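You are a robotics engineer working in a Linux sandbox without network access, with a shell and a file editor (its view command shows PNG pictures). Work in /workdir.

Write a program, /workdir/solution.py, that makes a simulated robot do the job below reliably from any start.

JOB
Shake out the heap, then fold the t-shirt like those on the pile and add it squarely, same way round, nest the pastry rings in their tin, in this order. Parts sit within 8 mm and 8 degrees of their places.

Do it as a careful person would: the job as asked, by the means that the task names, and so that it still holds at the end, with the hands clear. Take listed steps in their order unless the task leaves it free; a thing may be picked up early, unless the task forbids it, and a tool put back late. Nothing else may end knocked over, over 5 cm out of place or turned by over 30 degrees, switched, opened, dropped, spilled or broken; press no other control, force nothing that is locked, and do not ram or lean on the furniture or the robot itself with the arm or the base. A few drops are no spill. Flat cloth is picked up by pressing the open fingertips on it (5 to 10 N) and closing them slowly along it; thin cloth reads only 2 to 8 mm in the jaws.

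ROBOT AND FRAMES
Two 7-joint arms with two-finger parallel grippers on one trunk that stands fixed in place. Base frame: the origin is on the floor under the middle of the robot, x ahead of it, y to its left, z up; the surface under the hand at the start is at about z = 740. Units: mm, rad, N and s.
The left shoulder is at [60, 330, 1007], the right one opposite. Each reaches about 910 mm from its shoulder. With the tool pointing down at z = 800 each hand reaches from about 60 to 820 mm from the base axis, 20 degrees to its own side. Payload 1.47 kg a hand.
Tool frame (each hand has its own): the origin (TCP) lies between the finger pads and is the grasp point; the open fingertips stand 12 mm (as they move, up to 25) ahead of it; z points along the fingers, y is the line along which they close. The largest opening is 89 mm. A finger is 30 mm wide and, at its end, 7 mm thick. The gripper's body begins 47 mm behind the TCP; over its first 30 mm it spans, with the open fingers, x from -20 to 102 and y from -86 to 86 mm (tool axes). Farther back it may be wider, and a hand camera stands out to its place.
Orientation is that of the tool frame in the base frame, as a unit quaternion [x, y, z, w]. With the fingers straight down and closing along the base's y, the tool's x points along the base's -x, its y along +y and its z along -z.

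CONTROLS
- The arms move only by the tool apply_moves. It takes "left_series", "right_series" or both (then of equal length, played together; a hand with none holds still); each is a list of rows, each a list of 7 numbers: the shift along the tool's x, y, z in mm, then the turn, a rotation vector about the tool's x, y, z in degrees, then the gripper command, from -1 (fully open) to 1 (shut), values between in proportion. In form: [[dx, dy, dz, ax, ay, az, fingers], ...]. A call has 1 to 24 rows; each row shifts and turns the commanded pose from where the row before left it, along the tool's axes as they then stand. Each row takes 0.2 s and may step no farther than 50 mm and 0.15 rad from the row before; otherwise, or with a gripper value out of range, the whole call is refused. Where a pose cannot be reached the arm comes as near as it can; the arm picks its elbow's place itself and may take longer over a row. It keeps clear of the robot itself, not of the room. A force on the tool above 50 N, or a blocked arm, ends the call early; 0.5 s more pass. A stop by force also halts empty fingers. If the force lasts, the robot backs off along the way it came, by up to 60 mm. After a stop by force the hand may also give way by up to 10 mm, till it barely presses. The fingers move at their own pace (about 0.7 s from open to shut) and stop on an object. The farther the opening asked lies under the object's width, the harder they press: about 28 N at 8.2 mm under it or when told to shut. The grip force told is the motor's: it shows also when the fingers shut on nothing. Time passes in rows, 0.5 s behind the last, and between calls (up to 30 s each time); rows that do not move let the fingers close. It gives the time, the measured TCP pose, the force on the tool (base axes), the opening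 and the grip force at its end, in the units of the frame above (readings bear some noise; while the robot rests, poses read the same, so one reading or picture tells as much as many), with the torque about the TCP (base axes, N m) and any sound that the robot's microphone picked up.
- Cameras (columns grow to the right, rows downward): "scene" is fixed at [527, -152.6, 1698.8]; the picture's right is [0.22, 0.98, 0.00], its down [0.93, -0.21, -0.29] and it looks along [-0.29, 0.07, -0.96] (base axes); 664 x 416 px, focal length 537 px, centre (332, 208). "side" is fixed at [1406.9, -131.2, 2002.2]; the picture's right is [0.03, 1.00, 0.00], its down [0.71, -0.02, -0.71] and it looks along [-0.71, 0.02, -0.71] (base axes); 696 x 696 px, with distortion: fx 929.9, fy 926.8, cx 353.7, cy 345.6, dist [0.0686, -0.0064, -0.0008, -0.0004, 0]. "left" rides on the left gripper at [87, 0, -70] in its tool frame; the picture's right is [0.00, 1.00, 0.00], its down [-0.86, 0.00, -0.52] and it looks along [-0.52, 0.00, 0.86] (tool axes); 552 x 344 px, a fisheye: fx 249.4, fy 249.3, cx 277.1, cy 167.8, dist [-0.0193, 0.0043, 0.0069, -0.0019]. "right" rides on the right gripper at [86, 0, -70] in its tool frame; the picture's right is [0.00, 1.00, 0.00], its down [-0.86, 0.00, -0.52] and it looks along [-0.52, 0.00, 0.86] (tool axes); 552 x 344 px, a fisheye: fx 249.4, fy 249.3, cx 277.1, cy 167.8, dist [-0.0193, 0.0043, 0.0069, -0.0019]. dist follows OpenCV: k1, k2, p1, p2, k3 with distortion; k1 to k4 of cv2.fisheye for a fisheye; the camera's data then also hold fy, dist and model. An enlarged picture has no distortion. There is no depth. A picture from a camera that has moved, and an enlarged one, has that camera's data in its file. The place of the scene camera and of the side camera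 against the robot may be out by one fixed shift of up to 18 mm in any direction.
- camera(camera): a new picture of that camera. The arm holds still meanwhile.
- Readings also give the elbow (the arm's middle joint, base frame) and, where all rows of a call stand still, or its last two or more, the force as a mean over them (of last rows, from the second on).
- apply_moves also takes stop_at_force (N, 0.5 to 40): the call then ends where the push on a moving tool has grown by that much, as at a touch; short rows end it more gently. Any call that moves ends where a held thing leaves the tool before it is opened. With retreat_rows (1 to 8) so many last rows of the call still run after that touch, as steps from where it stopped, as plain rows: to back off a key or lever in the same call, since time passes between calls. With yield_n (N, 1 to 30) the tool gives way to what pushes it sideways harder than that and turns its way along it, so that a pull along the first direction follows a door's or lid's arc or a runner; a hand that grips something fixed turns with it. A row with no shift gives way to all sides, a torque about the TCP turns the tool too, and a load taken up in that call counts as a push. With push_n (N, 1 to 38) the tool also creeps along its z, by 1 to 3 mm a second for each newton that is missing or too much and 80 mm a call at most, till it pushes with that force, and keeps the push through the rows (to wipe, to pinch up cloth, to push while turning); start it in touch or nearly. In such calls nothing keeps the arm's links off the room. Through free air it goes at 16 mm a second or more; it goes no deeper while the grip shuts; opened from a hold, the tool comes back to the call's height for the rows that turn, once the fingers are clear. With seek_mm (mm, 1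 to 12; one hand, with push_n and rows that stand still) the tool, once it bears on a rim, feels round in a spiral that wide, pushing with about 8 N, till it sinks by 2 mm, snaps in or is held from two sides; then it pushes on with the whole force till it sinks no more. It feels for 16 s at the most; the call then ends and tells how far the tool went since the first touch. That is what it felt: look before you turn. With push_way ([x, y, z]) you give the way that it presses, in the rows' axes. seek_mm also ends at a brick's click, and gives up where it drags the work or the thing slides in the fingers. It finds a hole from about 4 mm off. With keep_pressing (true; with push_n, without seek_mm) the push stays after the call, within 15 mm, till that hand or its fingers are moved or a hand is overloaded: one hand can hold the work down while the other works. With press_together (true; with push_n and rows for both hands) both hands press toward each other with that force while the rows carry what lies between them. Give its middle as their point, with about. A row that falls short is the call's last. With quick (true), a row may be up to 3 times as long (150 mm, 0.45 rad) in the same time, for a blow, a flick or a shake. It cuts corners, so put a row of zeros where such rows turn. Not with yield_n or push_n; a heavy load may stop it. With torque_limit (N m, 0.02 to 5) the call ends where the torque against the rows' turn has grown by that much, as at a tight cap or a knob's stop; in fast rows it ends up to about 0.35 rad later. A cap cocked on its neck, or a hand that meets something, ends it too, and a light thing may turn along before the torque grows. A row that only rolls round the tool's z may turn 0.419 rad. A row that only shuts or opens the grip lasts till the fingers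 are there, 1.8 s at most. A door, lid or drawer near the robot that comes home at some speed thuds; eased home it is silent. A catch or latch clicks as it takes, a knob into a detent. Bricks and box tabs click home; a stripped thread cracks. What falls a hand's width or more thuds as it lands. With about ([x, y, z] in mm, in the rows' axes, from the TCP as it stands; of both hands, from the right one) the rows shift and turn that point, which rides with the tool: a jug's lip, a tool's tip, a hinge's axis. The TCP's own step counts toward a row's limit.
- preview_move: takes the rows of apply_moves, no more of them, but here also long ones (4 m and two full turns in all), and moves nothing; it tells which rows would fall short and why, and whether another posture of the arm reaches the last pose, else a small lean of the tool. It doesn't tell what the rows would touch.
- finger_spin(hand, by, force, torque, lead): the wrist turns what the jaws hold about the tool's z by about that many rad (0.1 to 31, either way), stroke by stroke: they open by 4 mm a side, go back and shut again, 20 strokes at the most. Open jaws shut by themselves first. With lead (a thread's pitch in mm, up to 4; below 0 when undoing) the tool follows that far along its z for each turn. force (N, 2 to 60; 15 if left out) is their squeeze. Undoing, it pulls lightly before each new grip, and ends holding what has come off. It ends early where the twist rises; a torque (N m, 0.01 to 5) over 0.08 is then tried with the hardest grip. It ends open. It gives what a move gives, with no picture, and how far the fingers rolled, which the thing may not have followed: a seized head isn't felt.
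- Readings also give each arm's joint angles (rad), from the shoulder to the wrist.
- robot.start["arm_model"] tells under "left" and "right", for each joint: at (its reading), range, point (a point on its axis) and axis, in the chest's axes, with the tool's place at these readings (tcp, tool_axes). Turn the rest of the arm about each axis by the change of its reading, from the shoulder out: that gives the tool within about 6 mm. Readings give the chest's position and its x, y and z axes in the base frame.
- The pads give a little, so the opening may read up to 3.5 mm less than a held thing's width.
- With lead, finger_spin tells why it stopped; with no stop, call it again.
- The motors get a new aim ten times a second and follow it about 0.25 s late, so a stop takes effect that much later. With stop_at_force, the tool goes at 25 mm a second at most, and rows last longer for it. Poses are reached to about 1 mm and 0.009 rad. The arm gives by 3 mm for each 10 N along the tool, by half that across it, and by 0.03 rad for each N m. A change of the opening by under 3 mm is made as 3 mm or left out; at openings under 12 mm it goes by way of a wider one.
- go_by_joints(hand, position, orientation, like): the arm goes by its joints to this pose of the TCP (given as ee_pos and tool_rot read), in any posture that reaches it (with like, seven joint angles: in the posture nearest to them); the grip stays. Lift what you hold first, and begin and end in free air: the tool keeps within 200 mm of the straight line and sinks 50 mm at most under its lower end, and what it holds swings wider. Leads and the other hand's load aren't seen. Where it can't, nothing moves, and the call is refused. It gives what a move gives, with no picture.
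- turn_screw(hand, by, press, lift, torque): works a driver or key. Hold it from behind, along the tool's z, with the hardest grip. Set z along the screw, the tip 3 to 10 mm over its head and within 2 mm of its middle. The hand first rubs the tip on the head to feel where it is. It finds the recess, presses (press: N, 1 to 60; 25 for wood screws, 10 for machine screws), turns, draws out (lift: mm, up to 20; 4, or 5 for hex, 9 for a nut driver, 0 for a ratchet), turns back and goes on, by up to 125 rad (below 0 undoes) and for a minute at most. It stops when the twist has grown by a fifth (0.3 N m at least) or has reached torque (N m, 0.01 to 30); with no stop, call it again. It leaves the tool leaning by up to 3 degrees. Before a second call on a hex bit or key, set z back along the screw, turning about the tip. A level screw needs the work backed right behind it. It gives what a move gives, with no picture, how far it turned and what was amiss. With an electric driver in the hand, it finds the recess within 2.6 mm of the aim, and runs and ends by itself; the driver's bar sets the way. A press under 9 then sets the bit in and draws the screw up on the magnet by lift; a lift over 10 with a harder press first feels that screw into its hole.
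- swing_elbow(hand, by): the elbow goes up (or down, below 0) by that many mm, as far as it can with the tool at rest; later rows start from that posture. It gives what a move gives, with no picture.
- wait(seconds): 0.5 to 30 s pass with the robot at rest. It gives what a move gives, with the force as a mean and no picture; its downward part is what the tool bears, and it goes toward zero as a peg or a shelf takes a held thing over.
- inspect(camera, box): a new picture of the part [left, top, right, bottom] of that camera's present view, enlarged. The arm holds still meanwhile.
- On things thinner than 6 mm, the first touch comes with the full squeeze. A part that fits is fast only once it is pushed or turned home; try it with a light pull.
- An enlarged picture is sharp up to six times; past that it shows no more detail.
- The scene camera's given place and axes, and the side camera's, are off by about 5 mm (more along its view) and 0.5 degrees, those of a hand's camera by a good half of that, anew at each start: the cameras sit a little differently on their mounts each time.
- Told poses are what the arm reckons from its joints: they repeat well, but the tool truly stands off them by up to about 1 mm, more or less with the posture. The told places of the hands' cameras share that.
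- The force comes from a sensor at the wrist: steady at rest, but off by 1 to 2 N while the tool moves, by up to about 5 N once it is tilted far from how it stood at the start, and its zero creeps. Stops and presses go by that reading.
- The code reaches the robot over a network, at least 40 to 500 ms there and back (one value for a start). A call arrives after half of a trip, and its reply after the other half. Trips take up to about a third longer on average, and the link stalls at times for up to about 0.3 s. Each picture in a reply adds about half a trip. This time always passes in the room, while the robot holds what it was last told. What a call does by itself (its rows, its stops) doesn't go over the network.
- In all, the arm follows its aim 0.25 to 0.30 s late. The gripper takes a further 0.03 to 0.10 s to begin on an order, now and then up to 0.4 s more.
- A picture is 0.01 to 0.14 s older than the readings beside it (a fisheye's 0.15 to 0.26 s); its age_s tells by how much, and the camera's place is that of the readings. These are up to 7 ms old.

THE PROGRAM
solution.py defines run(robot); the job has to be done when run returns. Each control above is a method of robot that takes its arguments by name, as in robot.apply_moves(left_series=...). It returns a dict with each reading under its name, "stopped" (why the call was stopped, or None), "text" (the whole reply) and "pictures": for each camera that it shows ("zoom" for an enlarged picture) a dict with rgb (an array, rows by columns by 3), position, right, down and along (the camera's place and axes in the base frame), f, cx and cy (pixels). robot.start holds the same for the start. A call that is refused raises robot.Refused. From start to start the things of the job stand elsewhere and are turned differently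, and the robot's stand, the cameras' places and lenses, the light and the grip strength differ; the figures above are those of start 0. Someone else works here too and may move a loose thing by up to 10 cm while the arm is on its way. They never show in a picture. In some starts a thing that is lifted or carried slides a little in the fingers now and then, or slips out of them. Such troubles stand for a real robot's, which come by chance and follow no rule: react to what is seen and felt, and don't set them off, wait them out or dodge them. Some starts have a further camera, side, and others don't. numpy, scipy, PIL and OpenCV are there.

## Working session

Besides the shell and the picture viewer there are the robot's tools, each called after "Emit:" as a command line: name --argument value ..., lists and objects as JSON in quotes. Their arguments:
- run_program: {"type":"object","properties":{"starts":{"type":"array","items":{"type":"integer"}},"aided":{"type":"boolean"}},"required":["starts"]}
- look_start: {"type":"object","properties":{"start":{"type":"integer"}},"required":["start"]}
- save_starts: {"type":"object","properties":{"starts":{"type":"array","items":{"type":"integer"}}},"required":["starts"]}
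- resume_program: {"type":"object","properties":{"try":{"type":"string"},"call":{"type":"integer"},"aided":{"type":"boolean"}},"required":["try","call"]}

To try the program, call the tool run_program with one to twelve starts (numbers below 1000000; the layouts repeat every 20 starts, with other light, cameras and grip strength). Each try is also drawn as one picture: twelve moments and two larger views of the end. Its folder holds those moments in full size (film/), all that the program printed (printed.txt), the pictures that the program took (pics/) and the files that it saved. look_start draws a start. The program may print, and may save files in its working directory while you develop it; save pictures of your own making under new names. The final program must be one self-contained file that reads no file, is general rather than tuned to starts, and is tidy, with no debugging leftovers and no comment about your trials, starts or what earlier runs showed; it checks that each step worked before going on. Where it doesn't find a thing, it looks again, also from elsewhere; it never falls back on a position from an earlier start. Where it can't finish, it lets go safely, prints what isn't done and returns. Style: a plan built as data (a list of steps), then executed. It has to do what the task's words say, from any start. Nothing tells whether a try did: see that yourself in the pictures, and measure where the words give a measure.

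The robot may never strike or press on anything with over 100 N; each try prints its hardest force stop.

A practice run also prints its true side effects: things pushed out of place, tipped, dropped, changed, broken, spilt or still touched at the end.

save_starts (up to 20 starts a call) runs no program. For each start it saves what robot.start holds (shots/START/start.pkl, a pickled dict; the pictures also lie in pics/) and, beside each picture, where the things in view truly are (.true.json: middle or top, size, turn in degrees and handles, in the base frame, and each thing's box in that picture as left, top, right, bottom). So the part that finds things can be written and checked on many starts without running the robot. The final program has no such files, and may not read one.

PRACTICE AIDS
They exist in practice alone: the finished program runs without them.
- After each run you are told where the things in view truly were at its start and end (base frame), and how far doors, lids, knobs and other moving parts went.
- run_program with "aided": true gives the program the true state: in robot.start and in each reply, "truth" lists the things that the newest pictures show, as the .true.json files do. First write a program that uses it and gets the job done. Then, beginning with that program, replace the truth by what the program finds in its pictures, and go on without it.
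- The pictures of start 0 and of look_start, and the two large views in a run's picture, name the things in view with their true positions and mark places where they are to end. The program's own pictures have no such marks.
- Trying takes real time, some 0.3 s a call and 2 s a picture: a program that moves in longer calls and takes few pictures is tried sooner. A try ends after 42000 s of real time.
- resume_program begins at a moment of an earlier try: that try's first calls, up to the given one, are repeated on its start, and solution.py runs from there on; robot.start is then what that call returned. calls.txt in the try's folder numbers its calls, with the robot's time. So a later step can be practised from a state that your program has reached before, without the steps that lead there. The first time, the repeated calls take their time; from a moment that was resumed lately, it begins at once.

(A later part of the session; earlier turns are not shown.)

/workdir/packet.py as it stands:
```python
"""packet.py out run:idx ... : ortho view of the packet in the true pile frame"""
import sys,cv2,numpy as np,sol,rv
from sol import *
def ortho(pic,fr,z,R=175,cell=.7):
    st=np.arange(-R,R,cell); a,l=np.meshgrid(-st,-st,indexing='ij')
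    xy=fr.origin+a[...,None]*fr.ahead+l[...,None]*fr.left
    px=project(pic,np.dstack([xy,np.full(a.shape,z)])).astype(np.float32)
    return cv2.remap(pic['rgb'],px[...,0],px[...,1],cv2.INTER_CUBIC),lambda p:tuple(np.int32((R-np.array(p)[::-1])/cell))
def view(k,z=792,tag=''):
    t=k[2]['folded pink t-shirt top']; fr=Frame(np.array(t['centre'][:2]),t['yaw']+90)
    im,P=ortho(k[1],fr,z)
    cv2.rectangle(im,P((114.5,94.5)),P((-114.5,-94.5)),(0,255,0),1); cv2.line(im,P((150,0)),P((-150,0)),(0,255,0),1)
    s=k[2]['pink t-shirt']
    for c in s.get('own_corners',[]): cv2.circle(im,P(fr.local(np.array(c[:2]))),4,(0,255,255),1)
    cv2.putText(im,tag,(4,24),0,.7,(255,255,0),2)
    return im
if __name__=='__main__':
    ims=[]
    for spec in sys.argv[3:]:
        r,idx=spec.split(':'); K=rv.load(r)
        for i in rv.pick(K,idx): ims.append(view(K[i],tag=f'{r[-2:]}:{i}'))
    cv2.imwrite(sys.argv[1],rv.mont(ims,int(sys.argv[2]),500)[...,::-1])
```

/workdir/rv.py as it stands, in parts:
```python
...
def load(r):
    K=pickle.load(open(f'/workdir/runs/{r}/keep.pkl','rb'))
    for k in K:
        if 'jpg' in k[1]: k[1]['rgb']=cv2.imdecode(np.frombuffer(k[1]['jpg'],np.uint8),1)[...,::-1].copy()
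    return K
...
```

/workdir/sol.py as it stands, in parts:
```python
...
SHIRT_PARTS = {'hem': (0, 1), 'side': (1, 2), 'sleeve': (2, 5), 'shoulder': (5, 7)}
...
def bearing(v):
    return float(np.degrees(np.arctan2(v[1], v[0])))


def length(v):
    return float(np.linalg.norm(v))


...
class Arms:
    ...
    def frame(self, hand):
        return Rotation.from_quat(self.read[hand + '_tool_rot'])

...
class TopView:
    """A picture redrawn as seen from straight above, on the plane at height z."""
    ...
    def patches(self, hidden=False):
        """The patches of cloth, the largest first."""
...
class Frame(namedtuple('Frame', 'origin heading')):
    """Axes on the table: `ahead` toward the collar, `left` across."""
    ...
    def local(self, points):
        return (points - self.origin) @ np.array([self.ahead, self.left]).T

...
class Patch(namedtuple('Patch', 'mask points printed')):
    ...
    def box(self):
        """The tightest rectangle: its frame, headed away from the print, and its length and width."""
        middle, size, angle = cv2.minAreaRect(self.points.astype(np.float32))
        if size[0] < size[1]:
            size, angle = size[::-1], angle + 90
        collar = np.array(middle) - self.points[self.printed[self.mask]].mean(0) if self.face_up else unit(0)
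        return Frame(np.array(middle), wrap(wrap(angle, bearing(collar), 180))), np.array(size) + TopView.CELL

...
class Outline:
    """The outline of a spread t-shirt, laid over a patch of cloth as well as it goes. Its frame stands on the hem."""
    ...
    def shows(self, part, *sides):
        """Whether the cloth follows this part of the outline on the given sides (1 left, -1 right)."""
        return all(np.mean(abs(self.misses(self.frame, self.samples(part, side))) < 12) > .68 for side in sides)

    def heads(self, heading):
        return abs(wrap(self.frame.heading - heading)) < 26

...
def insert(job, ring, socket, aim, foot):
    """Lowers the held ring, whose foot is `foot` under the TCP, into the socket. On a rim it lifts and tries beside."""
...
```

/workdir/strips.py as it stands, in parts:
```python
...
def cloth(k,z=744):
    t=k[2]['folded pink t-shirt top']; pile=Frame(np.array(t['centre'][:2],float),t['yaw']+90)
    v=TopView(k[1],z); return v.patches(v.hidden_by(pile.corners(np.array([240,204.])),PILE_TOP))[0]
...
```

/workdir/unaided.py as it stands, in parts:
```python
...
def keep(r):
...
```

View /workdir/viz/r74.png

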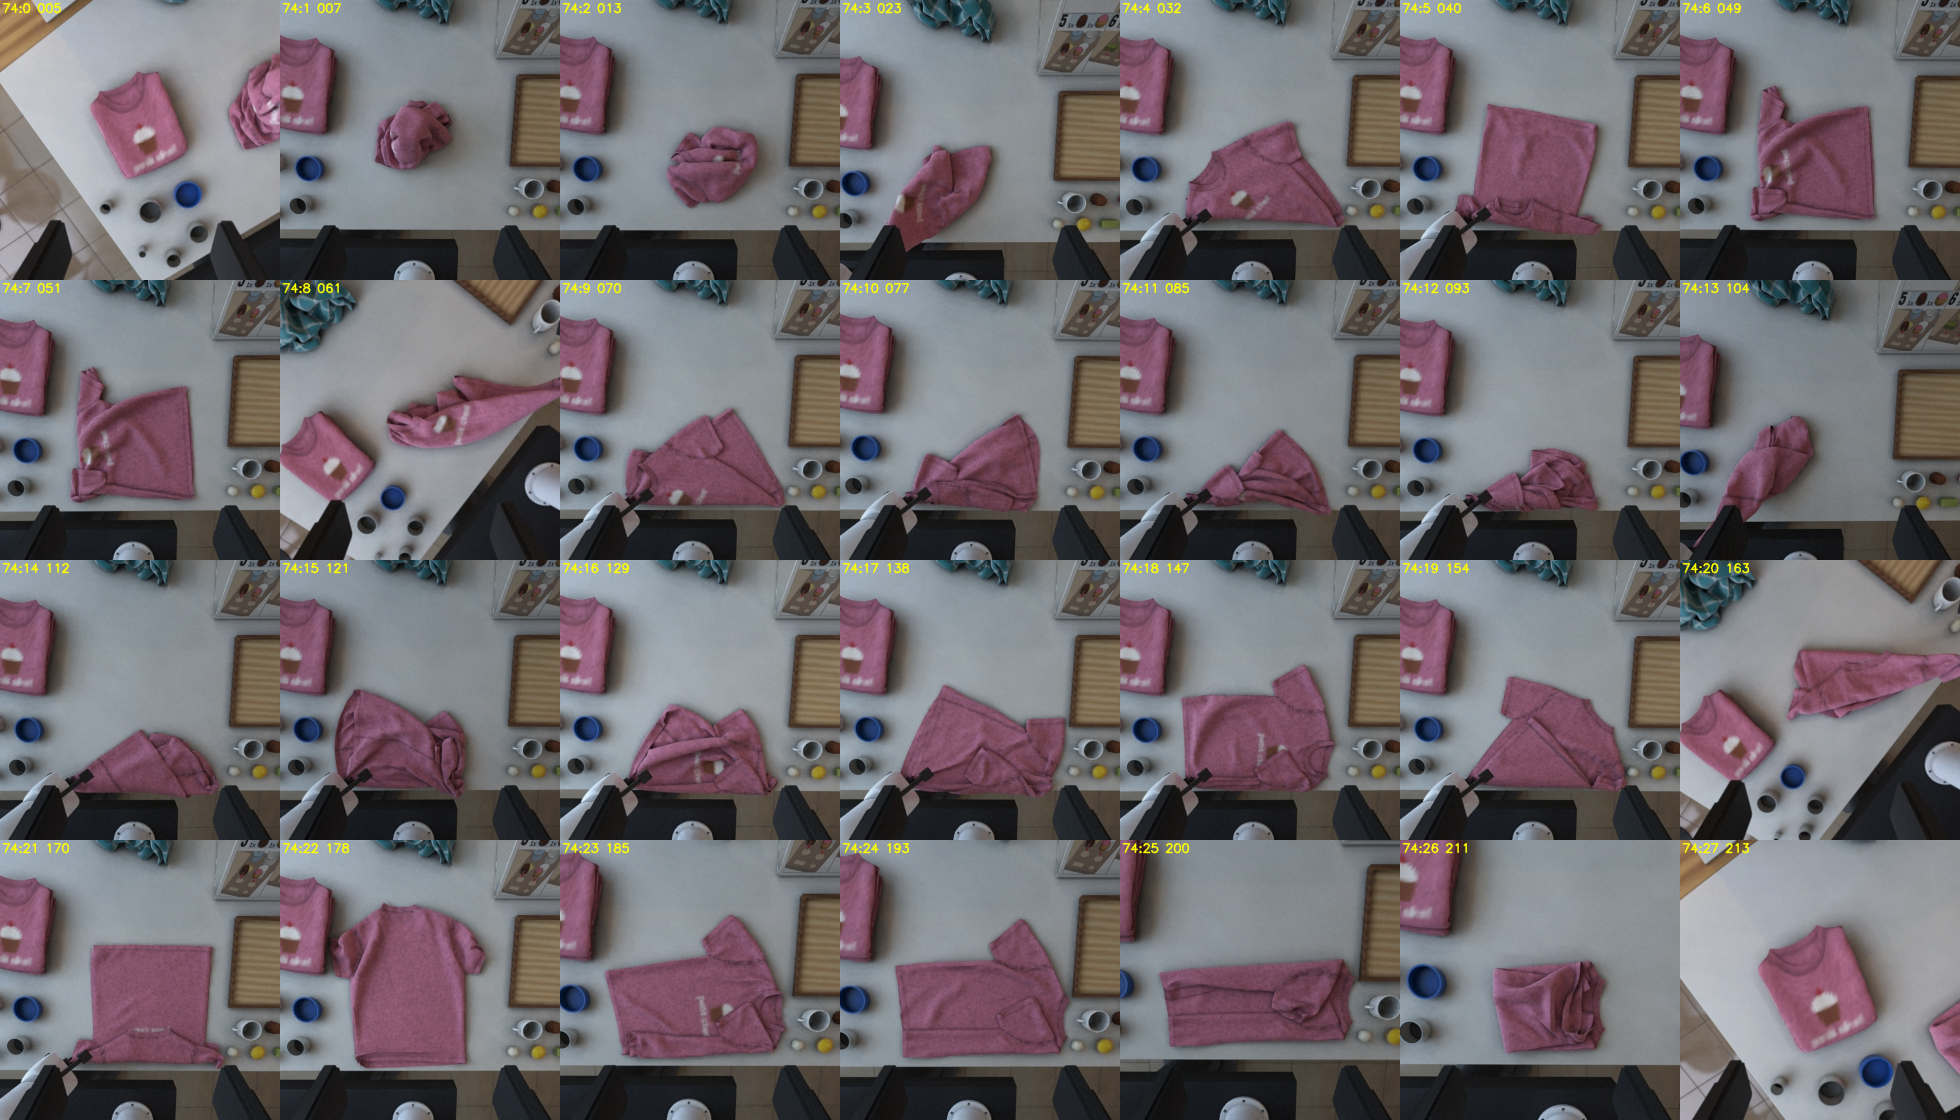

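View /workdir/viz/r75.png

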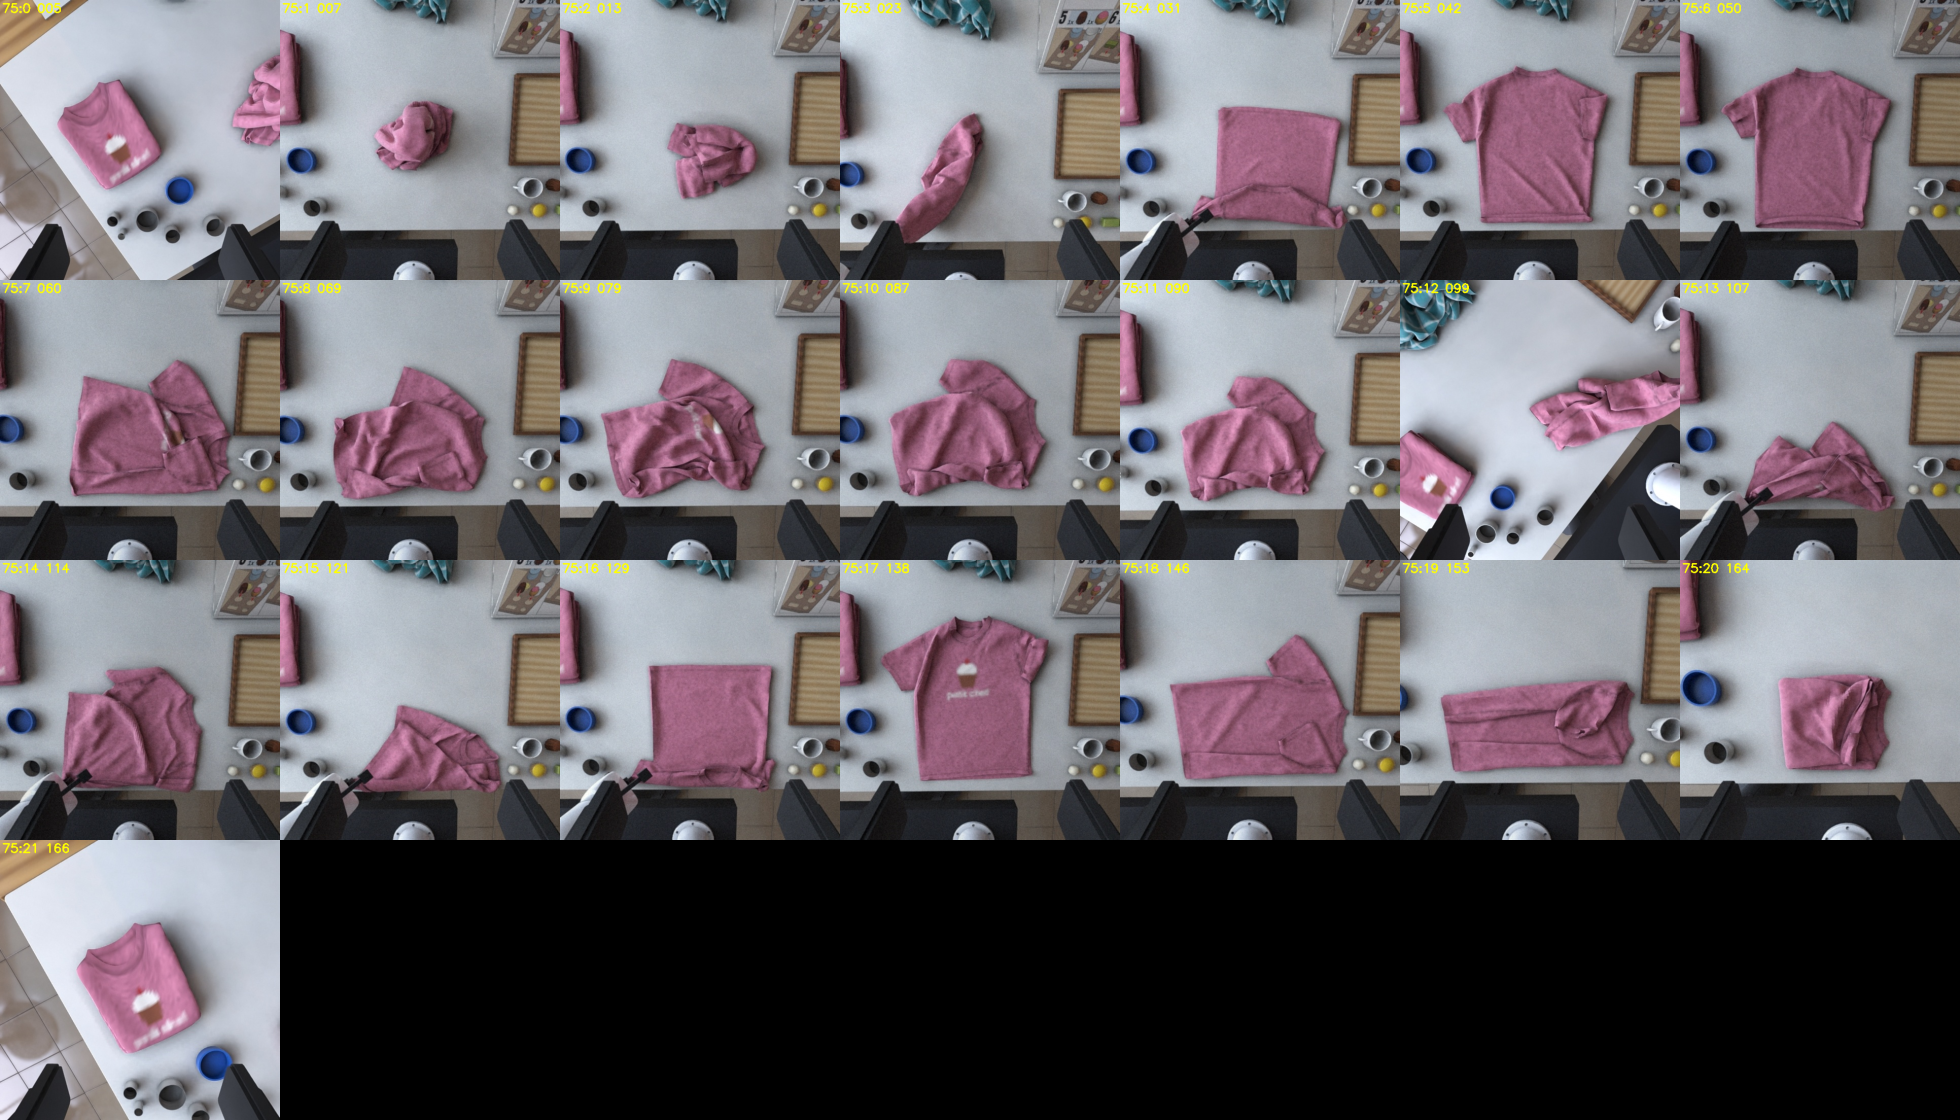

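```bash
cd /workdir; cat > /tmp/o.py <<'E'
import sys; sys.path.insert(0,'/workdir')
import rv,strips,numpy as np,cv2
from sol import *
for r,idx in (('019_start74',[4,5,6,17,18,19,21,22]),('019_start75',[4,5,6,7,8,9,10,14,16])):
    K=rv.load(r)
    for i in idx:
        c=strips.cloth(K[i]); o=Outline(c)
        print(r,i,K[i][0],'area',c.area,'head',round(o.frame.heading),o.frame.origin.round(),{p:[int(o.shows(p,s)) for s in(1,-1)] for p in SHIRT_PARTS},c.face_up)
E
python3 /tmp/o.py; sed -n '36,52p;130,166p' runs/019_start74/calls.txt | cut -c1-200; sed -n '48,100p' runs/019_start75/calls.txt | cut -c1-200
```

```text
019_start74 4 032 area 83988.0 head 50 [ 144. -523.] {'hem': [0, 0], 'side': [0, 0], 'sleeve': [0, 1], 'shoulder': [1, 1]} True
019_start74 5 040 area 104036.0 head -101 [ 422. -179.] {'hem': [1, 1], 'side': [1, 1], 'sleeve': [0, 0], 'shoulder': [0, 0]} False
019_start74 6 049 area 97000.0 head 0 [ 263. -342.] {'hem': [1, 1], 'side': [1, 1], 'sleeve': [0, 0], 'shoulder': [0, 0]} True
019_start74 17 138 area 101936.0 head -119 [ 390. -171.] {'hem': [1, 1], 'side': [1, 0], 'sleeve': [0, 0], 'shoulder': [0, 0]} False
019_start74 18 147 area 112892.0 head -91 [ 340. -136.] {'hem': [1, 0], 'side': [1, 0], 'sleeve': [1, 0], 'shoulder': [1, 0]} True
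019_start74 19 154 area 94904.0 head -42 [ 133. -221.] {'hem': [0, 0], 'side': [1, 0], 'sleeve': [0, 0], 'shoulder': [1, 1]} False
019_start74 21 170 area 110804.0 head -180 [ 573. -377.] {'hem': [1, 1], 'side': [1, 1], 'sleeve': [0, 0], 'shoulder': [0, 0]} False
019_start74 22 178 area 137628.0 head 2 [ 241. -323.] {'hem': [1, 1], 'side': [1, 1], 'sleeve': [0, 0], 'shoulder': [1, 1]} False
019_start75 4 031 area 107700.0 head 176 [ 561. -402.] {'hem': [1, 1], 'side': [1, 1], 'sleeve': [0, 0], 'shoulder': [0, 0]} False
019_start75 5 042 area 134920.0 head 1 [ 244. -337.] {'hem': [1, 1], 'side': [1, 1], 'sleeve': [1, 0], 'shoulder': [1, 0]} False
019_start75 6 050 area 141088.0 head -3 [ 232. -318.] {'hem': [1, 1], 'side': [1, 1], 'sleeve': [1, 0], 'shoulder': [1, 1]} False
019_start75 7 060 area 108152.0 head -90 [ 415. -185.] {'hem': [0, 1], 'side': [0, 1], 'sleeve': [0, 0], 'shoulder': [0, 0]} True
019_start75 8 069 area 93052.0 head -79 [ 392. -121.] {'hem': [0, 1], 'side': [0, 1], 'sleeve': [0, 0], 'shoulder': [0, 0]} False
019_start75 9 079 area 96688.0 head -71 [ 386. -109.] {'hem': [0, 1], 'side': [0, 1], 'sleeve': [0, 1], 'shoulder': [0, 0]} True
019_start75 10 087 area 96884.0 head -66 [ 279. -120.] {'hem': [0, 0], 'side': [1, 0], 'sleeve': [0, 0], 'shoulder': [1, 0]} False
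019_start75 14 114 area 110332.0 head 84 [ 378. -520.] {'hem': [1, 0], 'side': [1, 0], 'sleeve': [0, 0], 'shoulder': [0, 0]} False
019_start75 16 129 area 114332.0 head -179 [ 572. -374.] {'hem': [1, 1], 'side': [1, 1], 'sleeve': [0, 0], 'shoulder': [0, 0]} False
36 103.0 s apply_moves
37 103.3 s inspect
38 104.4 s apply_moves
39 106.5 s apply_moves
40 109.9 s apply_moves
41 115.5 s apply_moves
42 117.3 s apply_moves
43 118.9 s apply_moves
44 120.5 s go_by_joints
45 120.8 s inspect
46 123.7 s apply_moves
47 127.1 s apply_moves
48 132.3 s apply_moves
49 136.1 s apply_moves
50 140.2 s apply_moves
51 140.5 s inspect
52 143.6 s apply_moves
130 381.6 s apply_moves
131 387.0 s apply_moves
132 390.2 s apply_moves
133 393.7 s apply_moves
134 394.0 s inspect
135 397.8 s apply_moves
136 400.1 s apply_moves
137 403.5 s apply_moves
138 408.3 s apply_moves
139 411.9 s apply_moves
140 416.9 s apply_moves
141 417.2 s inspect
142 419.0 s apply_moves
143 421.2 s apply_moves
144 424.6 s apply_moves
145 430.1 s apply_moves
146 433.1 s apply_moves
147 437.9 s apply_moves
148 438.1 s inspect
149 440.7 s apply_moves
150 442.9 s apply_moves
151 446.3 s apply_moves
152 451.2 s apply_moves
153 455.0 s apply_moves
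154 459.6 s apply_moves
155 459.8 s inspect
156 461.2 s apply_moves
157 464.1 s apply_moves
158 467.5 s apply_moves
159 471.0 s apply_moves
160 475.8 s apply_moves
161 476.0 s inspect
162 477.6 s apply_moves
163 479.5 s go_by_joints
164 480.9 s apply_moves
165 484.6 s apply_moves
166 486.8 s apply_moves
48 138.1 s apply_moves
49 142.7 s apply_moves
50 142.8 s inspect
51 144.2 s apply_moves
52 146.3 s apply_moves
53 149.6 s apply_moves
54 154.2 s apply_moves
55 157.8 s apply_moves
56 162.6 s apply_moves
57 162.7 s inspect
58 164.0 s apply_moves
59 166.1 s apply_moves
60 169.4 s apply_moves
61 174.3 s apply_moves
62 177.9 s apply_moves
63 181.8 s apply_moves
64 181.9 s inspect
65 185.2 s apply_moves
66 185.3 s inspect
67 186.2 s apply_moves
68 188.8 s apply_moves
69 192.1 s apply_moves
70 197.5 s apply_moves
71 199.2 s apply_moves
72 201.3 s apply_moves
73 203.8 s go_by_joints
74 203.9 s inspect
75 205.9 s apply_moves
76 209.2 s apply_moves
77 213.8 s apply_moves
78 217.4 s apply_moves
79 221.5 s apply_moves
80 221.6 s inspect
81 224.6 s apply_moves
82 227.9 s apply_moves
83 232.5 s apply_moves
84 235.4 s apply_moves
85 239.5 s apply_moves
86 239.6 s inspect
87 242.6 s apply_moves
88 245.8 s apply_moves
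89 250.5 s apply_moves
90 253.3 s apply_moves
91 256.3 s apply_moves
92 256.4 s inspect
93 260.0 s apply_moves
94 263.1 s apply_moves
95 266.9 s apply_moves
96 272.7 s apply_moves
97 275.7 s apply_moves
98 278.6 s apply_moves
99 278.7 s inspect
100 282.2 s apply_moves
```

```bash
cd /workdir; cat spread.py | head -60; ls runs/*/keep.pkl | wc -l; nproc
```

```text
"""spread.py out cols size run:idx : top views with fitted outline and true corners (H hem, S sleeve)"""
import sys,cv2,numpy as np,rv
from sol import *
import packet
def view(k,tag):
    fr=Frame(np.array([450.,-370.]),0.)
    im,P=packet.ortho(k[1],fr,744,R=290,cell=1.45)
    t=k[2]['pink t-shirt']
    for n,c in enumerate(t.get('own_corners',[])): cv2.putText(im,'HHSS'[n]+str(n),tuple(np.array(P(fr.local(np.array(c[:2]))))+[-12,6]),0,.55,(0,255,255) if n<2 else (0,255,0),2)
    cv2.circle(im,P(fr.local(np.array(t['neck'][:2]))),5,(255,255,255),2)
    cv2.putText(im,tag,(4,20),0,.6,(255,255,0),2); return im
if __name__=='__main__':
    ims=[]
    for spec in sys.argv[4:]:
        r,idx=spec.split(':'); K=rv.load(r)
        for i in rv.pick(K,idx): ims.append(view(K[i],f'{r.split("start")[1]}:{i} {K[i][0][:8]} t{K[i][4]:.0f}'))
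    cv2.imwrite(sys.argv[1],rv.mont(ims,int(sys.argv[2]),int(sys.argv[3]))[...,::-1])
66
2
```

```bash
cd /workdir; cat > /tmp/o2.py <<'E'
import sys,glob; sys.path.insert(0,'/workdir')
import rv,strips,numpy as np,cv2
from sol import *
for f in sorted(glob.glob('runs/01[5-9]*/keep.pkl')):
    r=f.split('/')[1]; K=rv.load(r)
    for i,k in enumerate(K):
        p=k[1]
        if 'position' not in p or 'folded pink t-shirt top' not in k[2]: continue
        if length(np.array(p['position'][:2])-[450,-350])>15 or abs(p['position'][2]-1300)>15: continue
        try: c=strips.cloth(k)
        except Exception as e: continue
        if not 70e3<c.area<125e3: continue
        o=Outline(c); o2=Outline(c,180.,26.)
        a=o.shows('hem',1,-1) and (o.shows('side',1) or o.shows('side',-1))
        b=o2.shows('hem',1,-1) and o2.shows('side',1,-1) and o2.heads(180)
        if not(a or b): continue
        C=k[2]['pink t-shirt'].get('own_corners',[]); th=None
        if len(C)==4:
            th=round(bearing(np.array(k[2]['pink t-shirt']['neck'][:2])-(np.array(C[0][:2])+C[1][:2])/2))
        print(r,i,k[0][:14],int(c.area/1000),'free',round(o.frame.heading),int(a),'at180',round(o2.frame.heading),int(b),'true',th,flush=True)
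E
python3 /tmp/o2.py
```

```text
017_start54 8 spread_till_th 93 free 176 1 at180 176 1 true 166
017_start55 5 spread_till_th 81 free 81 1 at180 165 0 true 96
017_start55 7 spread_till_th 87 free -172 1 at180 -172 1 true -172
017_start56 4 spread_till_th 71 free 129 1 at180 178 0 true 104
017_start56 7 spread_till_th 83 free -102 1 at180 167 0 true -2
017_start56 9 spread_till_th 103 free 177 1 at180 177 1 true 167
017_start56 14 spread_till_th 97 free 171 1 at180 171 1 true 172
017_start57 8 spread_till_th 104 free 178 1 at180 178 1 true 178
017_start58 5 spread_till_th 97 free 174 1 at180 174 1 true 164
018_start62 4 spread_till_th 110 free 178 1 at180 178 1 true 178
018_start62 24 spread_till_th 112 free -91 1 at180 179 0 true -87
018_start63 5 spread_till_th 105 free -177 1 at180 -177 1 true -171
018_start64 4 spread_till_th 104 free 174 1 at180 174 1 true 171
018_start64 24 spread_till_th 106 free 177 1 at180 177 1 true 178
018_start65 12 spread_till_th 106 free 179 1 at180 179 1 true 173
018_start66 5 spread_till_th 107 free 163 1 at180 163 1 true 151
018_start66 14 spread_till_th 81 free -123 1 at180 173 0 true -109
018_start66 15 spread_till_th 115 free -93 1 at180 -168 0 true -100
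018_start66 16 lay_flat 117 free -2 1 at180 169 0 true 8
018_start67 5 spread_till_th 109 free 168 1 at180 168 1 true 163
018_start68 5 spread_till_th 101 free 165 1 at180 166 1 true 158
018_start68 6 lay_flat 124 free 1 1 at180 152 0 true 3
019_start69 5 040 106 free -167 1 at180 -167 1 true None
019_start70 4 032 103 free 176 1 at180 176 1 true None
019_start71 5 040 113 free 165 1 at180 163 1 true None
019_start72 4 030 107 free 177 1 at180 177 1 true None
019_start73 4 032 108 free 175 1 at180 175 1 true None
019_start74 5 040 104 free -101 1 at180 169 1 true None
019_start74 6 049 97 free 0 1 at180 -173 0 true None
019_start74 7 051 96 free 0 1 at180 -173 0 true None
019_start74 9 070 81 free 125 1 at180 169 0 true None
019_start74 17 138 101 free -119 1 at180 176 0 true None
019_start74 21 170 110 free -180 1 at180 -180 1 true None
019_start75 4 031 107 free 176 1 at180 176 1 true None
019_start75 16 129 114 free -179 1 at180 -179 1 true None
```

```bash
cd /workdir; python3 - <<'E'
import rv,glob
for f in sorted(glob.glob('runs/01[89]*/keep.pkl')):
    r=f.split('/')[1]; K=rv.load(r)
    print(r,[(i,k[0][:12]) for i,k in enumerate(K) if 'position' in k[1] and abs(k[1]['position'][2]-1170)<4])
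E
```

```text
018_start62 [(12, 'fold_in_half')]
018_start63 [(12, 'fold_in_half')]
018_start64 [(12, 'fold_in_half')]
018_start65 [(19, 'fold_in_half')]
018_start66 []
018_start67 [(14, 'fold_in_half')]
018_start68 [(14, 'fold_in_half')]
019_start69 [(10, '090')]
019_start70 [(9, '082')]
019_start71 [(11, '097')]
019_start72 [(11, '099')]
019_start73 [(9, '082')]
019_start74 [(26, '211')]
019_start75 [(20, '164')]
```

```bash
cd /workdir; python3 strips.py viz/st18b.png 018_start62:12 018_start63:12 018_start64:12 018_start65:19 018_start67:14 018_start68:14; python3 strips.py viz/st19.png 019_start69:10 019_start70:9 019_start71:11 019_start72:11 019_start73:9 019_start74:26 019_start75:20; python3 unaided.py viz/un19.png 019
```

```text
62 near [ 310. -511.] strip [  182.   182.   136. -1000. -1000.] half [170. 179. 183. 182.] [221. 183.] turn -14.2
63 near [-74. -74.] strip [  192.   180.   196. -1000. -1000.] half [186. 190. 196. 196.] [228. 200.] turn 6.5
64 near [ 333. -576.] strip [  215.   169.   193. -1000. -1000.] half [162. 192. 196. 196.] [233. 190.] turn -18.5
65 near [-522.   83.] strip [  191.   191.   140. -1000. -1000.] half [ 92. 184. 214. 198.] [232. 197.] turn 12.8
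67 near [189.  80.] strip [  137.   149. -1000. -1000. -1000.] half [162. 167. 172. 171.] [222. 169.] turn -13.6
68 near [ 306. -513.] strip [  189.   184.   172. -1000. -1000.] half [150. 181. 182. 168.] [225. 178.] turn -20.0
69 near [85. 88.] strip [169. 176. 177. 179. 181.] half [182. 180. 182. 184.] [225. 189.] turn 0.3
70 near [82. 96.] strip [171. 175. 173. 175. 177.] half [177. 179. 181. 177.] [234. 184.] turn -3.8
71 near [ 90. 104.] strip [183. 187. 197. 203. 203.] half [199. 209. 209. 201.] [238. 215.] turn 1.9
72 near [85. 96.] strip [171. 171. 177. 179. 183.] half [181. 181. 183. 181.] [230. 186.] turn -3.4
73 near [87. 97.] strip [186. 188. 196. 198. 198.] half [204. 204. 204. 200.] [227. 210.] turn -6.4
74 near [81. 90.] strip [172. 175. 174. 177. 181.] half [176. 176. 178. 182.] [232. 186.] turn 0.3
75 near [ 86. 107.] strip [177. 181. 187. 193. 195.] half [189. 193. 197. 197.] [228. 200.] turn -2.4
019_start69 [11, 12] neck [114.  10.] mid [-6. -4.] extent [[-111.0, 116.0], [-96.0, 97.0]] size [228. 192.] boxturn 2.0 printturn 0.0 fill 0.87 pile fill 0.92 est [6. 2.]
019_start70 [10, 11] neck [114. -12.] mid [-13.  -5.] extent [[-117.0, 111.0], [-93.0, 91.0]] size [228. 184.] boxturn 0.0 printturn 0.0 fill 0.88 pile fill 0.91 est [16. -2.]
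019_start71 [12, 13] neck [122. -10.] mid [ 2. -9.] extent [[-101.0, 125.0], [-112.0, 97.0]] size [226. 209.] boxturn -1.0 printturn -3.0 fill 0.9 pile fill 0.92 est [28.  6.]
019_start72 [12, 13] neck [115. -17.] mid [-9. -8.] extent [[-119.0, 114.0], [-101.0, 93.0]] size [233. 194.] boxturn -1.4 printturn -4.5 fill 0.88 pile fill 0.91 est [19. -8.]
019_start73 [10, 11] neck [112.  -4.] mid [-3. -8.] extent [[-107.0, 116.0], [-110.0, 100.0]] size [223. 210.] boxturn 0.6 printturn 0.0 fill 0.88 pile fill 0.91 est [15.  8.]
019_start74 [27, 28] neck [110.  -5.] mid [-13.  -6.] extent [[-118.0, 108.0], [-94.0, 88.0]] size [226. 182.] boxturn 0.9 printturn 0.0 fill 0.87 pile fill 0.91 est [ 6. -1.]
019_start75 [21, 22] neck [110.   2.] mid [-10.  -1.] extent [[-122.0, 108.0], [-97.0, 100.0]] size [230. 197.] boxturn 2.4 printturn 4.5 fill 0.88 pile fill 0.93 est [12. 14.]
```

View /workdir/viz/un19.png

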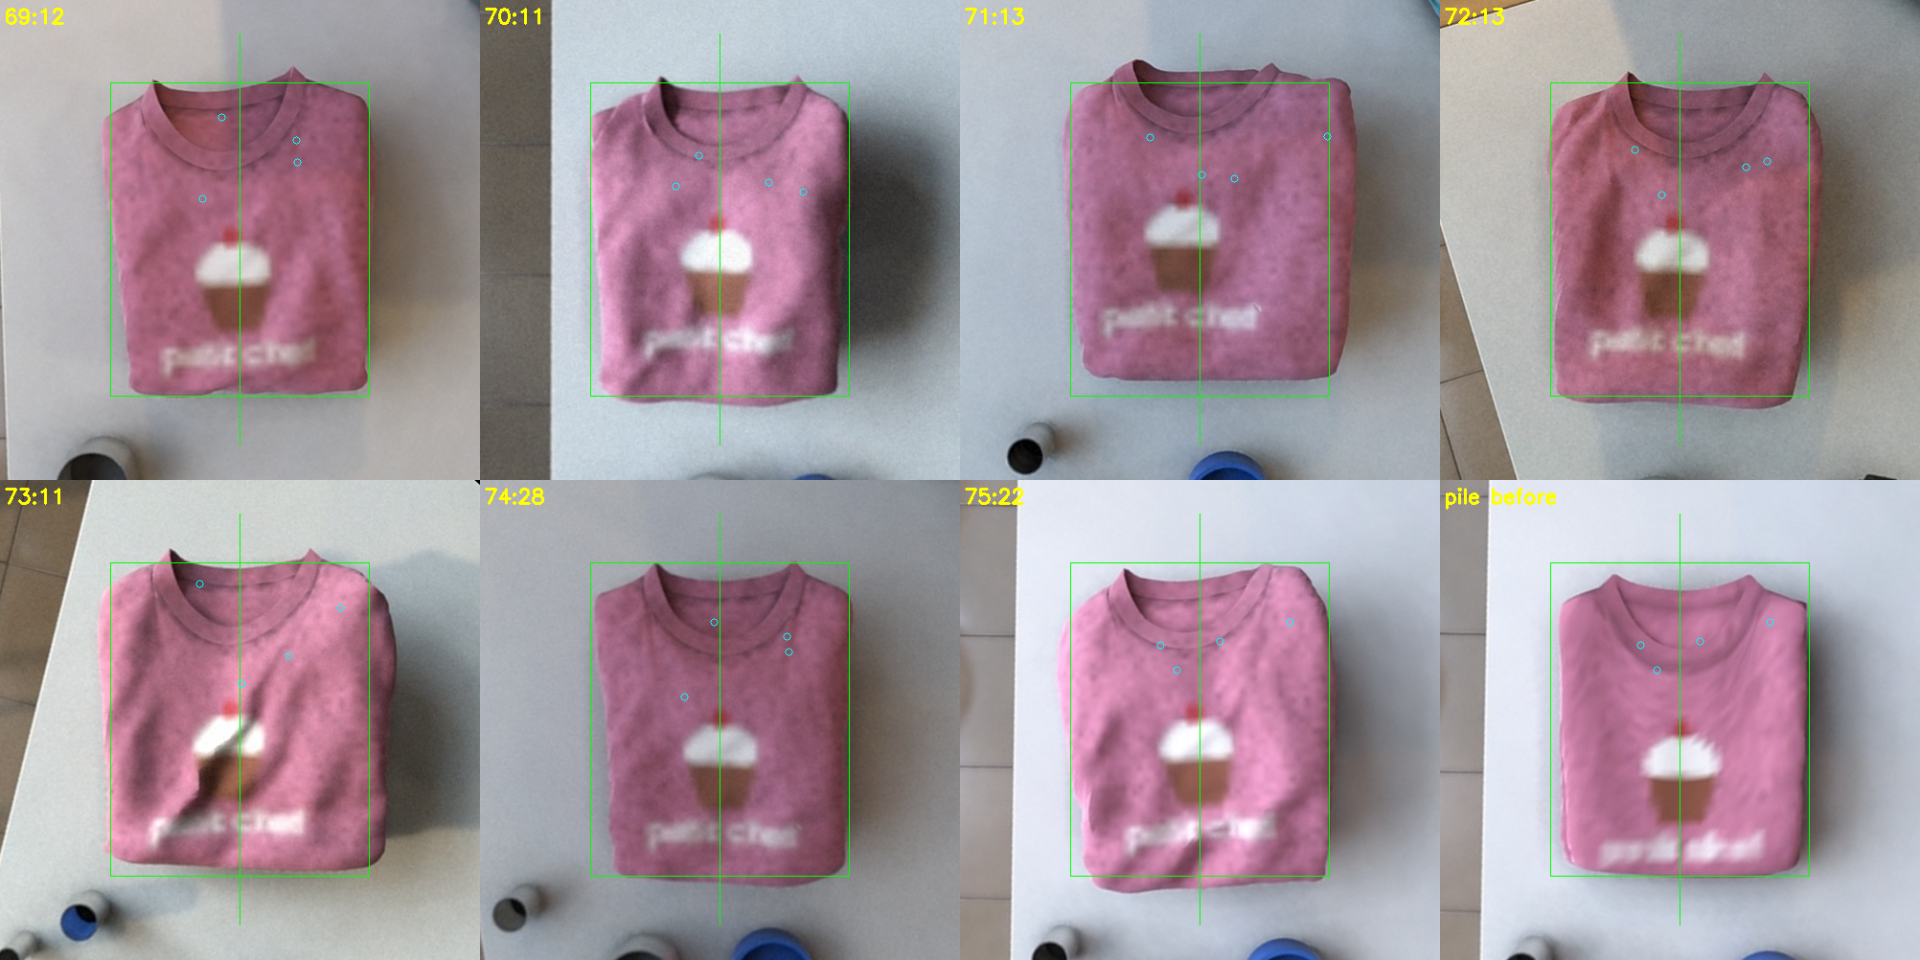

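```bash
cd /workdir; python3 - <<'E'
import rv,glob,numpy as np
from sol import *
K=rv.load('018_start62'); k=K[14]
for n,v in k[2].items():
    if 'shirt' in n: print(n,v)
for s in (62,63,64,65,67,68):
    K=rv.load(f'018_start{s}')
    for i,k in enumerate(K):
        if 'position' not in k[1]: continue
        if k[0].startswith(('add_to','check_p','fold_in_h')):
            z={'add':772,'che':792,'fol':752}[k[0][:3]]
            T=k[2]; name='folded pink t-shirt top' if z==772 else 'pink t-shirt'
            if name not in T: continue
            c=np.array(T[name].get('centre',T[name].get('middle'))[:2])
            P=sorted(TopView(k[1],z).patches(),key=lambda p:length(p.points.mean(0)-c))
            print(s,i,k[0][:10],P[0].box()[1].round(),'truth',T[name].get('size'),T[name].get('centre'),T[name].get('yaw'))
E
```

```text
pink t-shirt {'name': 'pink t-shirt', 'centre': [353.0, -276.0, 754.0], 'corners': [[272.0, -385.0, 751.0], [443.0, -358.0, 742.0], [425.0, -189.0, 759.0], [265.0, -190.0, 766.0]], 'top_z': 784.0, 'own_corners': [[369.0, -383.0, 746.0], [400.0, -361.0, 752.0], [313.0, -295.0, 755.0], [405.0, -297.0, 749.0]], 'lies_open': 0.24, 'neck': [352.0, -385.0, 742.0]}
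folded pink t-shirt top {'name': 'folded pink t-shirt', 'centre': [646.0, 10.0, 771.0], 'size': [189.0, 229.0, 21.0], 'yaw': -101.0, 'tilt': 0, 'foot_top_z': [761.0, 782.0]}
folded pink t-shirt low {'name': 'folded pink t-shirt', 'centre': [644.0, 10.0, 750.0], 'size': [189.0, 229.0, 21.0], 'yaw': -104.0, 'tilt': 0, 'foot_top_z': [738.0, 762.0]}
62 9 fold_in_ha [251. 126.] truth None [358.0, -371.0, 748.0] None
62 10 fold_in_ha [251. 124.] truth None [358.0, -370.0, 748.0] None
62 11 fold_in_ha [227. 189.] truth None [350.0, -273.0, 753.0] None
62 12 fold_in_ha [221. 183.] truth None [350.0, -281.0, 753.0] None
62 13 add_to_pil [219. 181.] truth [189.0, 229.0, 21.0] [646.0, 10.0, 771.0] -101.0
62 14 add_to_pil [164.  82.] truth [189.0, 229.0, 21.0] [646.0, 10.0, 771.0] -101.0
62 15 add_to_pil [175.  80.] truth [189.0, 229.0, 21.0] [646.0, 10.0, 771.0] -101.0
62 16 add_to_pil [649. 223.] truth [189.0, 229.0, 21.0] [646.0, 10.0, 771.0] -101.0
62 17 add_to_pil [250. 197.] truth [189.0, 229.0, 21.0] [646.0, 10.0, 771.0] -101.0
62 18 add_to_pil [239. 214.] truth [189.0, 229.0, 21.0] [646.0, 10.0, 771.0] -101.0
63 9 fold_in_ha [321. 102.] truth None [352.0, -374.0, 747.0] None
63 10 fold_in_ha [336. 124.] truth None [352.0, -374.0, 747.0] None
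63 11 fold_in_ha [231. 203.] truth None [338.0, -266.0, 752.0] None
63 12 fold_in_ha [228. 200.] truth None [342.0, -290.0, 752.0] None
63 13 add_to_pil [219. 182.] truth [189.0, 229.0, 21.0] [634.0, -9.0, 771.0] -89.0Traceback (most recent call last):
  File "<stdin>", line 16, in <module>
IndexError: list index out of range
```

```bash
cd /workdir; python3 - <<'E'
import rv,glob,numpy as np
from sol import *
for s in (62,63,64,65,67,68):
    K=rv.load(f'018_start{s}')
    I=[i for i,k in enumerate(K) if 'position' in k[1] and abs(k[1]['position'][2]-1160)<6]
    for i in I:
        k=K[i]; T=k[2]; t=T['folded pink t-shirt top']; fr=Frame(np.array(t['centre'][:2]),t['yaw']+90)
        out=[]
        for z in (750,760,772,782,792):
            P=[p for p in TopView(k[1],z).patches() if p.face_up and length(p.points.mean(0)-fr.origin)<60]
            if P: out.append(P[0].box()[1].round().tolist())
        sh=T.get('pink t-shirt',{})
        print(s,i,k[0][:10],out, 'corners',fr.local(np.array(sh['corners'])[:,:2]).round().tolist() if sh and length(np.array(sh['centre'][:2])-fr.origin)<60 else '', sh.get('top_z'),sh.get('centre'), sh.get('lies_open'))
E
```

```text
62 13 add_to_pil [[231.0, 191.0], [226.0, 187.0], [219.0, 181.0], [214.0, 176.0], [208.0, 172.0]] corners  784.0 [350.0, -281.0, 753.0] 0.25
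62 19 check_logg [[252.0, 215.0], [247.0, 209.0], [239.0, 203.0], [233.0, 198.0], [226.0, 192.0]] corners [[82.0, -89.0], [80.0, 103.0], [-112.0, 79.0], [-110.0, -79.0]] 816.0 [633.0, 12.0, 794.0] 0.27
63 13 add_to_pil [[231.0, 193.0], [226.0, 187.0], [219.0, 182.0], [214.0, 178.0], [209.0, 173.0]] corners  786.0 [342.0, -290.0, 752.0] 0.28
63 19 check_logg [[266.0, 221.0], [259.0, 216.0], [251.0, 209.0], [244.0, 204.0], [238.0, 199.0]] corners [[-113.0, -93.0], [103.0, -83.0], [73.0, 112.0], [-123.0, 70.0]] 815.0 [616.0, -10.0, 795.0] 0.29
64 13 add_to_pil [[233.0, 194.0], [228.0, 189.0], [220.0, 183.0], [214.0, 178.0], [209.0, 174.0]] corners  791.0 [348.0, -295.0, 753.0] 0.29
64 19 check_logg [[283.0, 236.0], [275.0, 231.0], [267.0, 224.0], [264.0, 214.0], [253.0, 212.0]] corners [[-110.0, -84.0], [105.0, -87.0], [102.0, 101.0], [-118.0, 81.0]] 819.0 [669.0, -32.0, 796.0] 0.32
65 20 add_to_pil [[233.0, 193.0], [227.0, 188.0], [220.0, 184.0], [215.0, 179.0], [209.0, 173.0]] corners  783.0 [345.0, -282.0, 752.0] 0.29
67 15 add_to_pil [[231.0, 192.0], [225.0, 188.0], [218.0, 182.0], [212.0, 178.0], [207.0, 173.0]] corners  791.0 [341.0, -284.0, 755.0] 0.25
67 21 check_logg [[261.0, 209.0], [254.0, 204.0], [247.0, 198.0], [240.0, 194.0], [233.0, 187.0]] corners [[107.0, -68.0], [80.0, 100.0], [-112.0, 67.0], [-110.0, -81.0]] 821.0 [594.0, -17.0, 797.0] 0.26
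68 15 add_to_pil [[231.0, 193.0], [226.0, 188.0], [219.0, 182.0], [214.0, 178.0], [208.0, 172.0]] corners  797.0 [356.0, -263.0, 755.0] 0.25
68 21 check_logg [[260.0, 210.0], [256.0, 204.0], [248.0, 199.0], [240.0, 192.0], [234.0, 188.0]] corners [[105.0, -64.0], [80.0, 102.0], [-109.0, 79.0], [-117.0, -78.0]] 817.0 [573.0, -16.0, 796.0] 0.27
```

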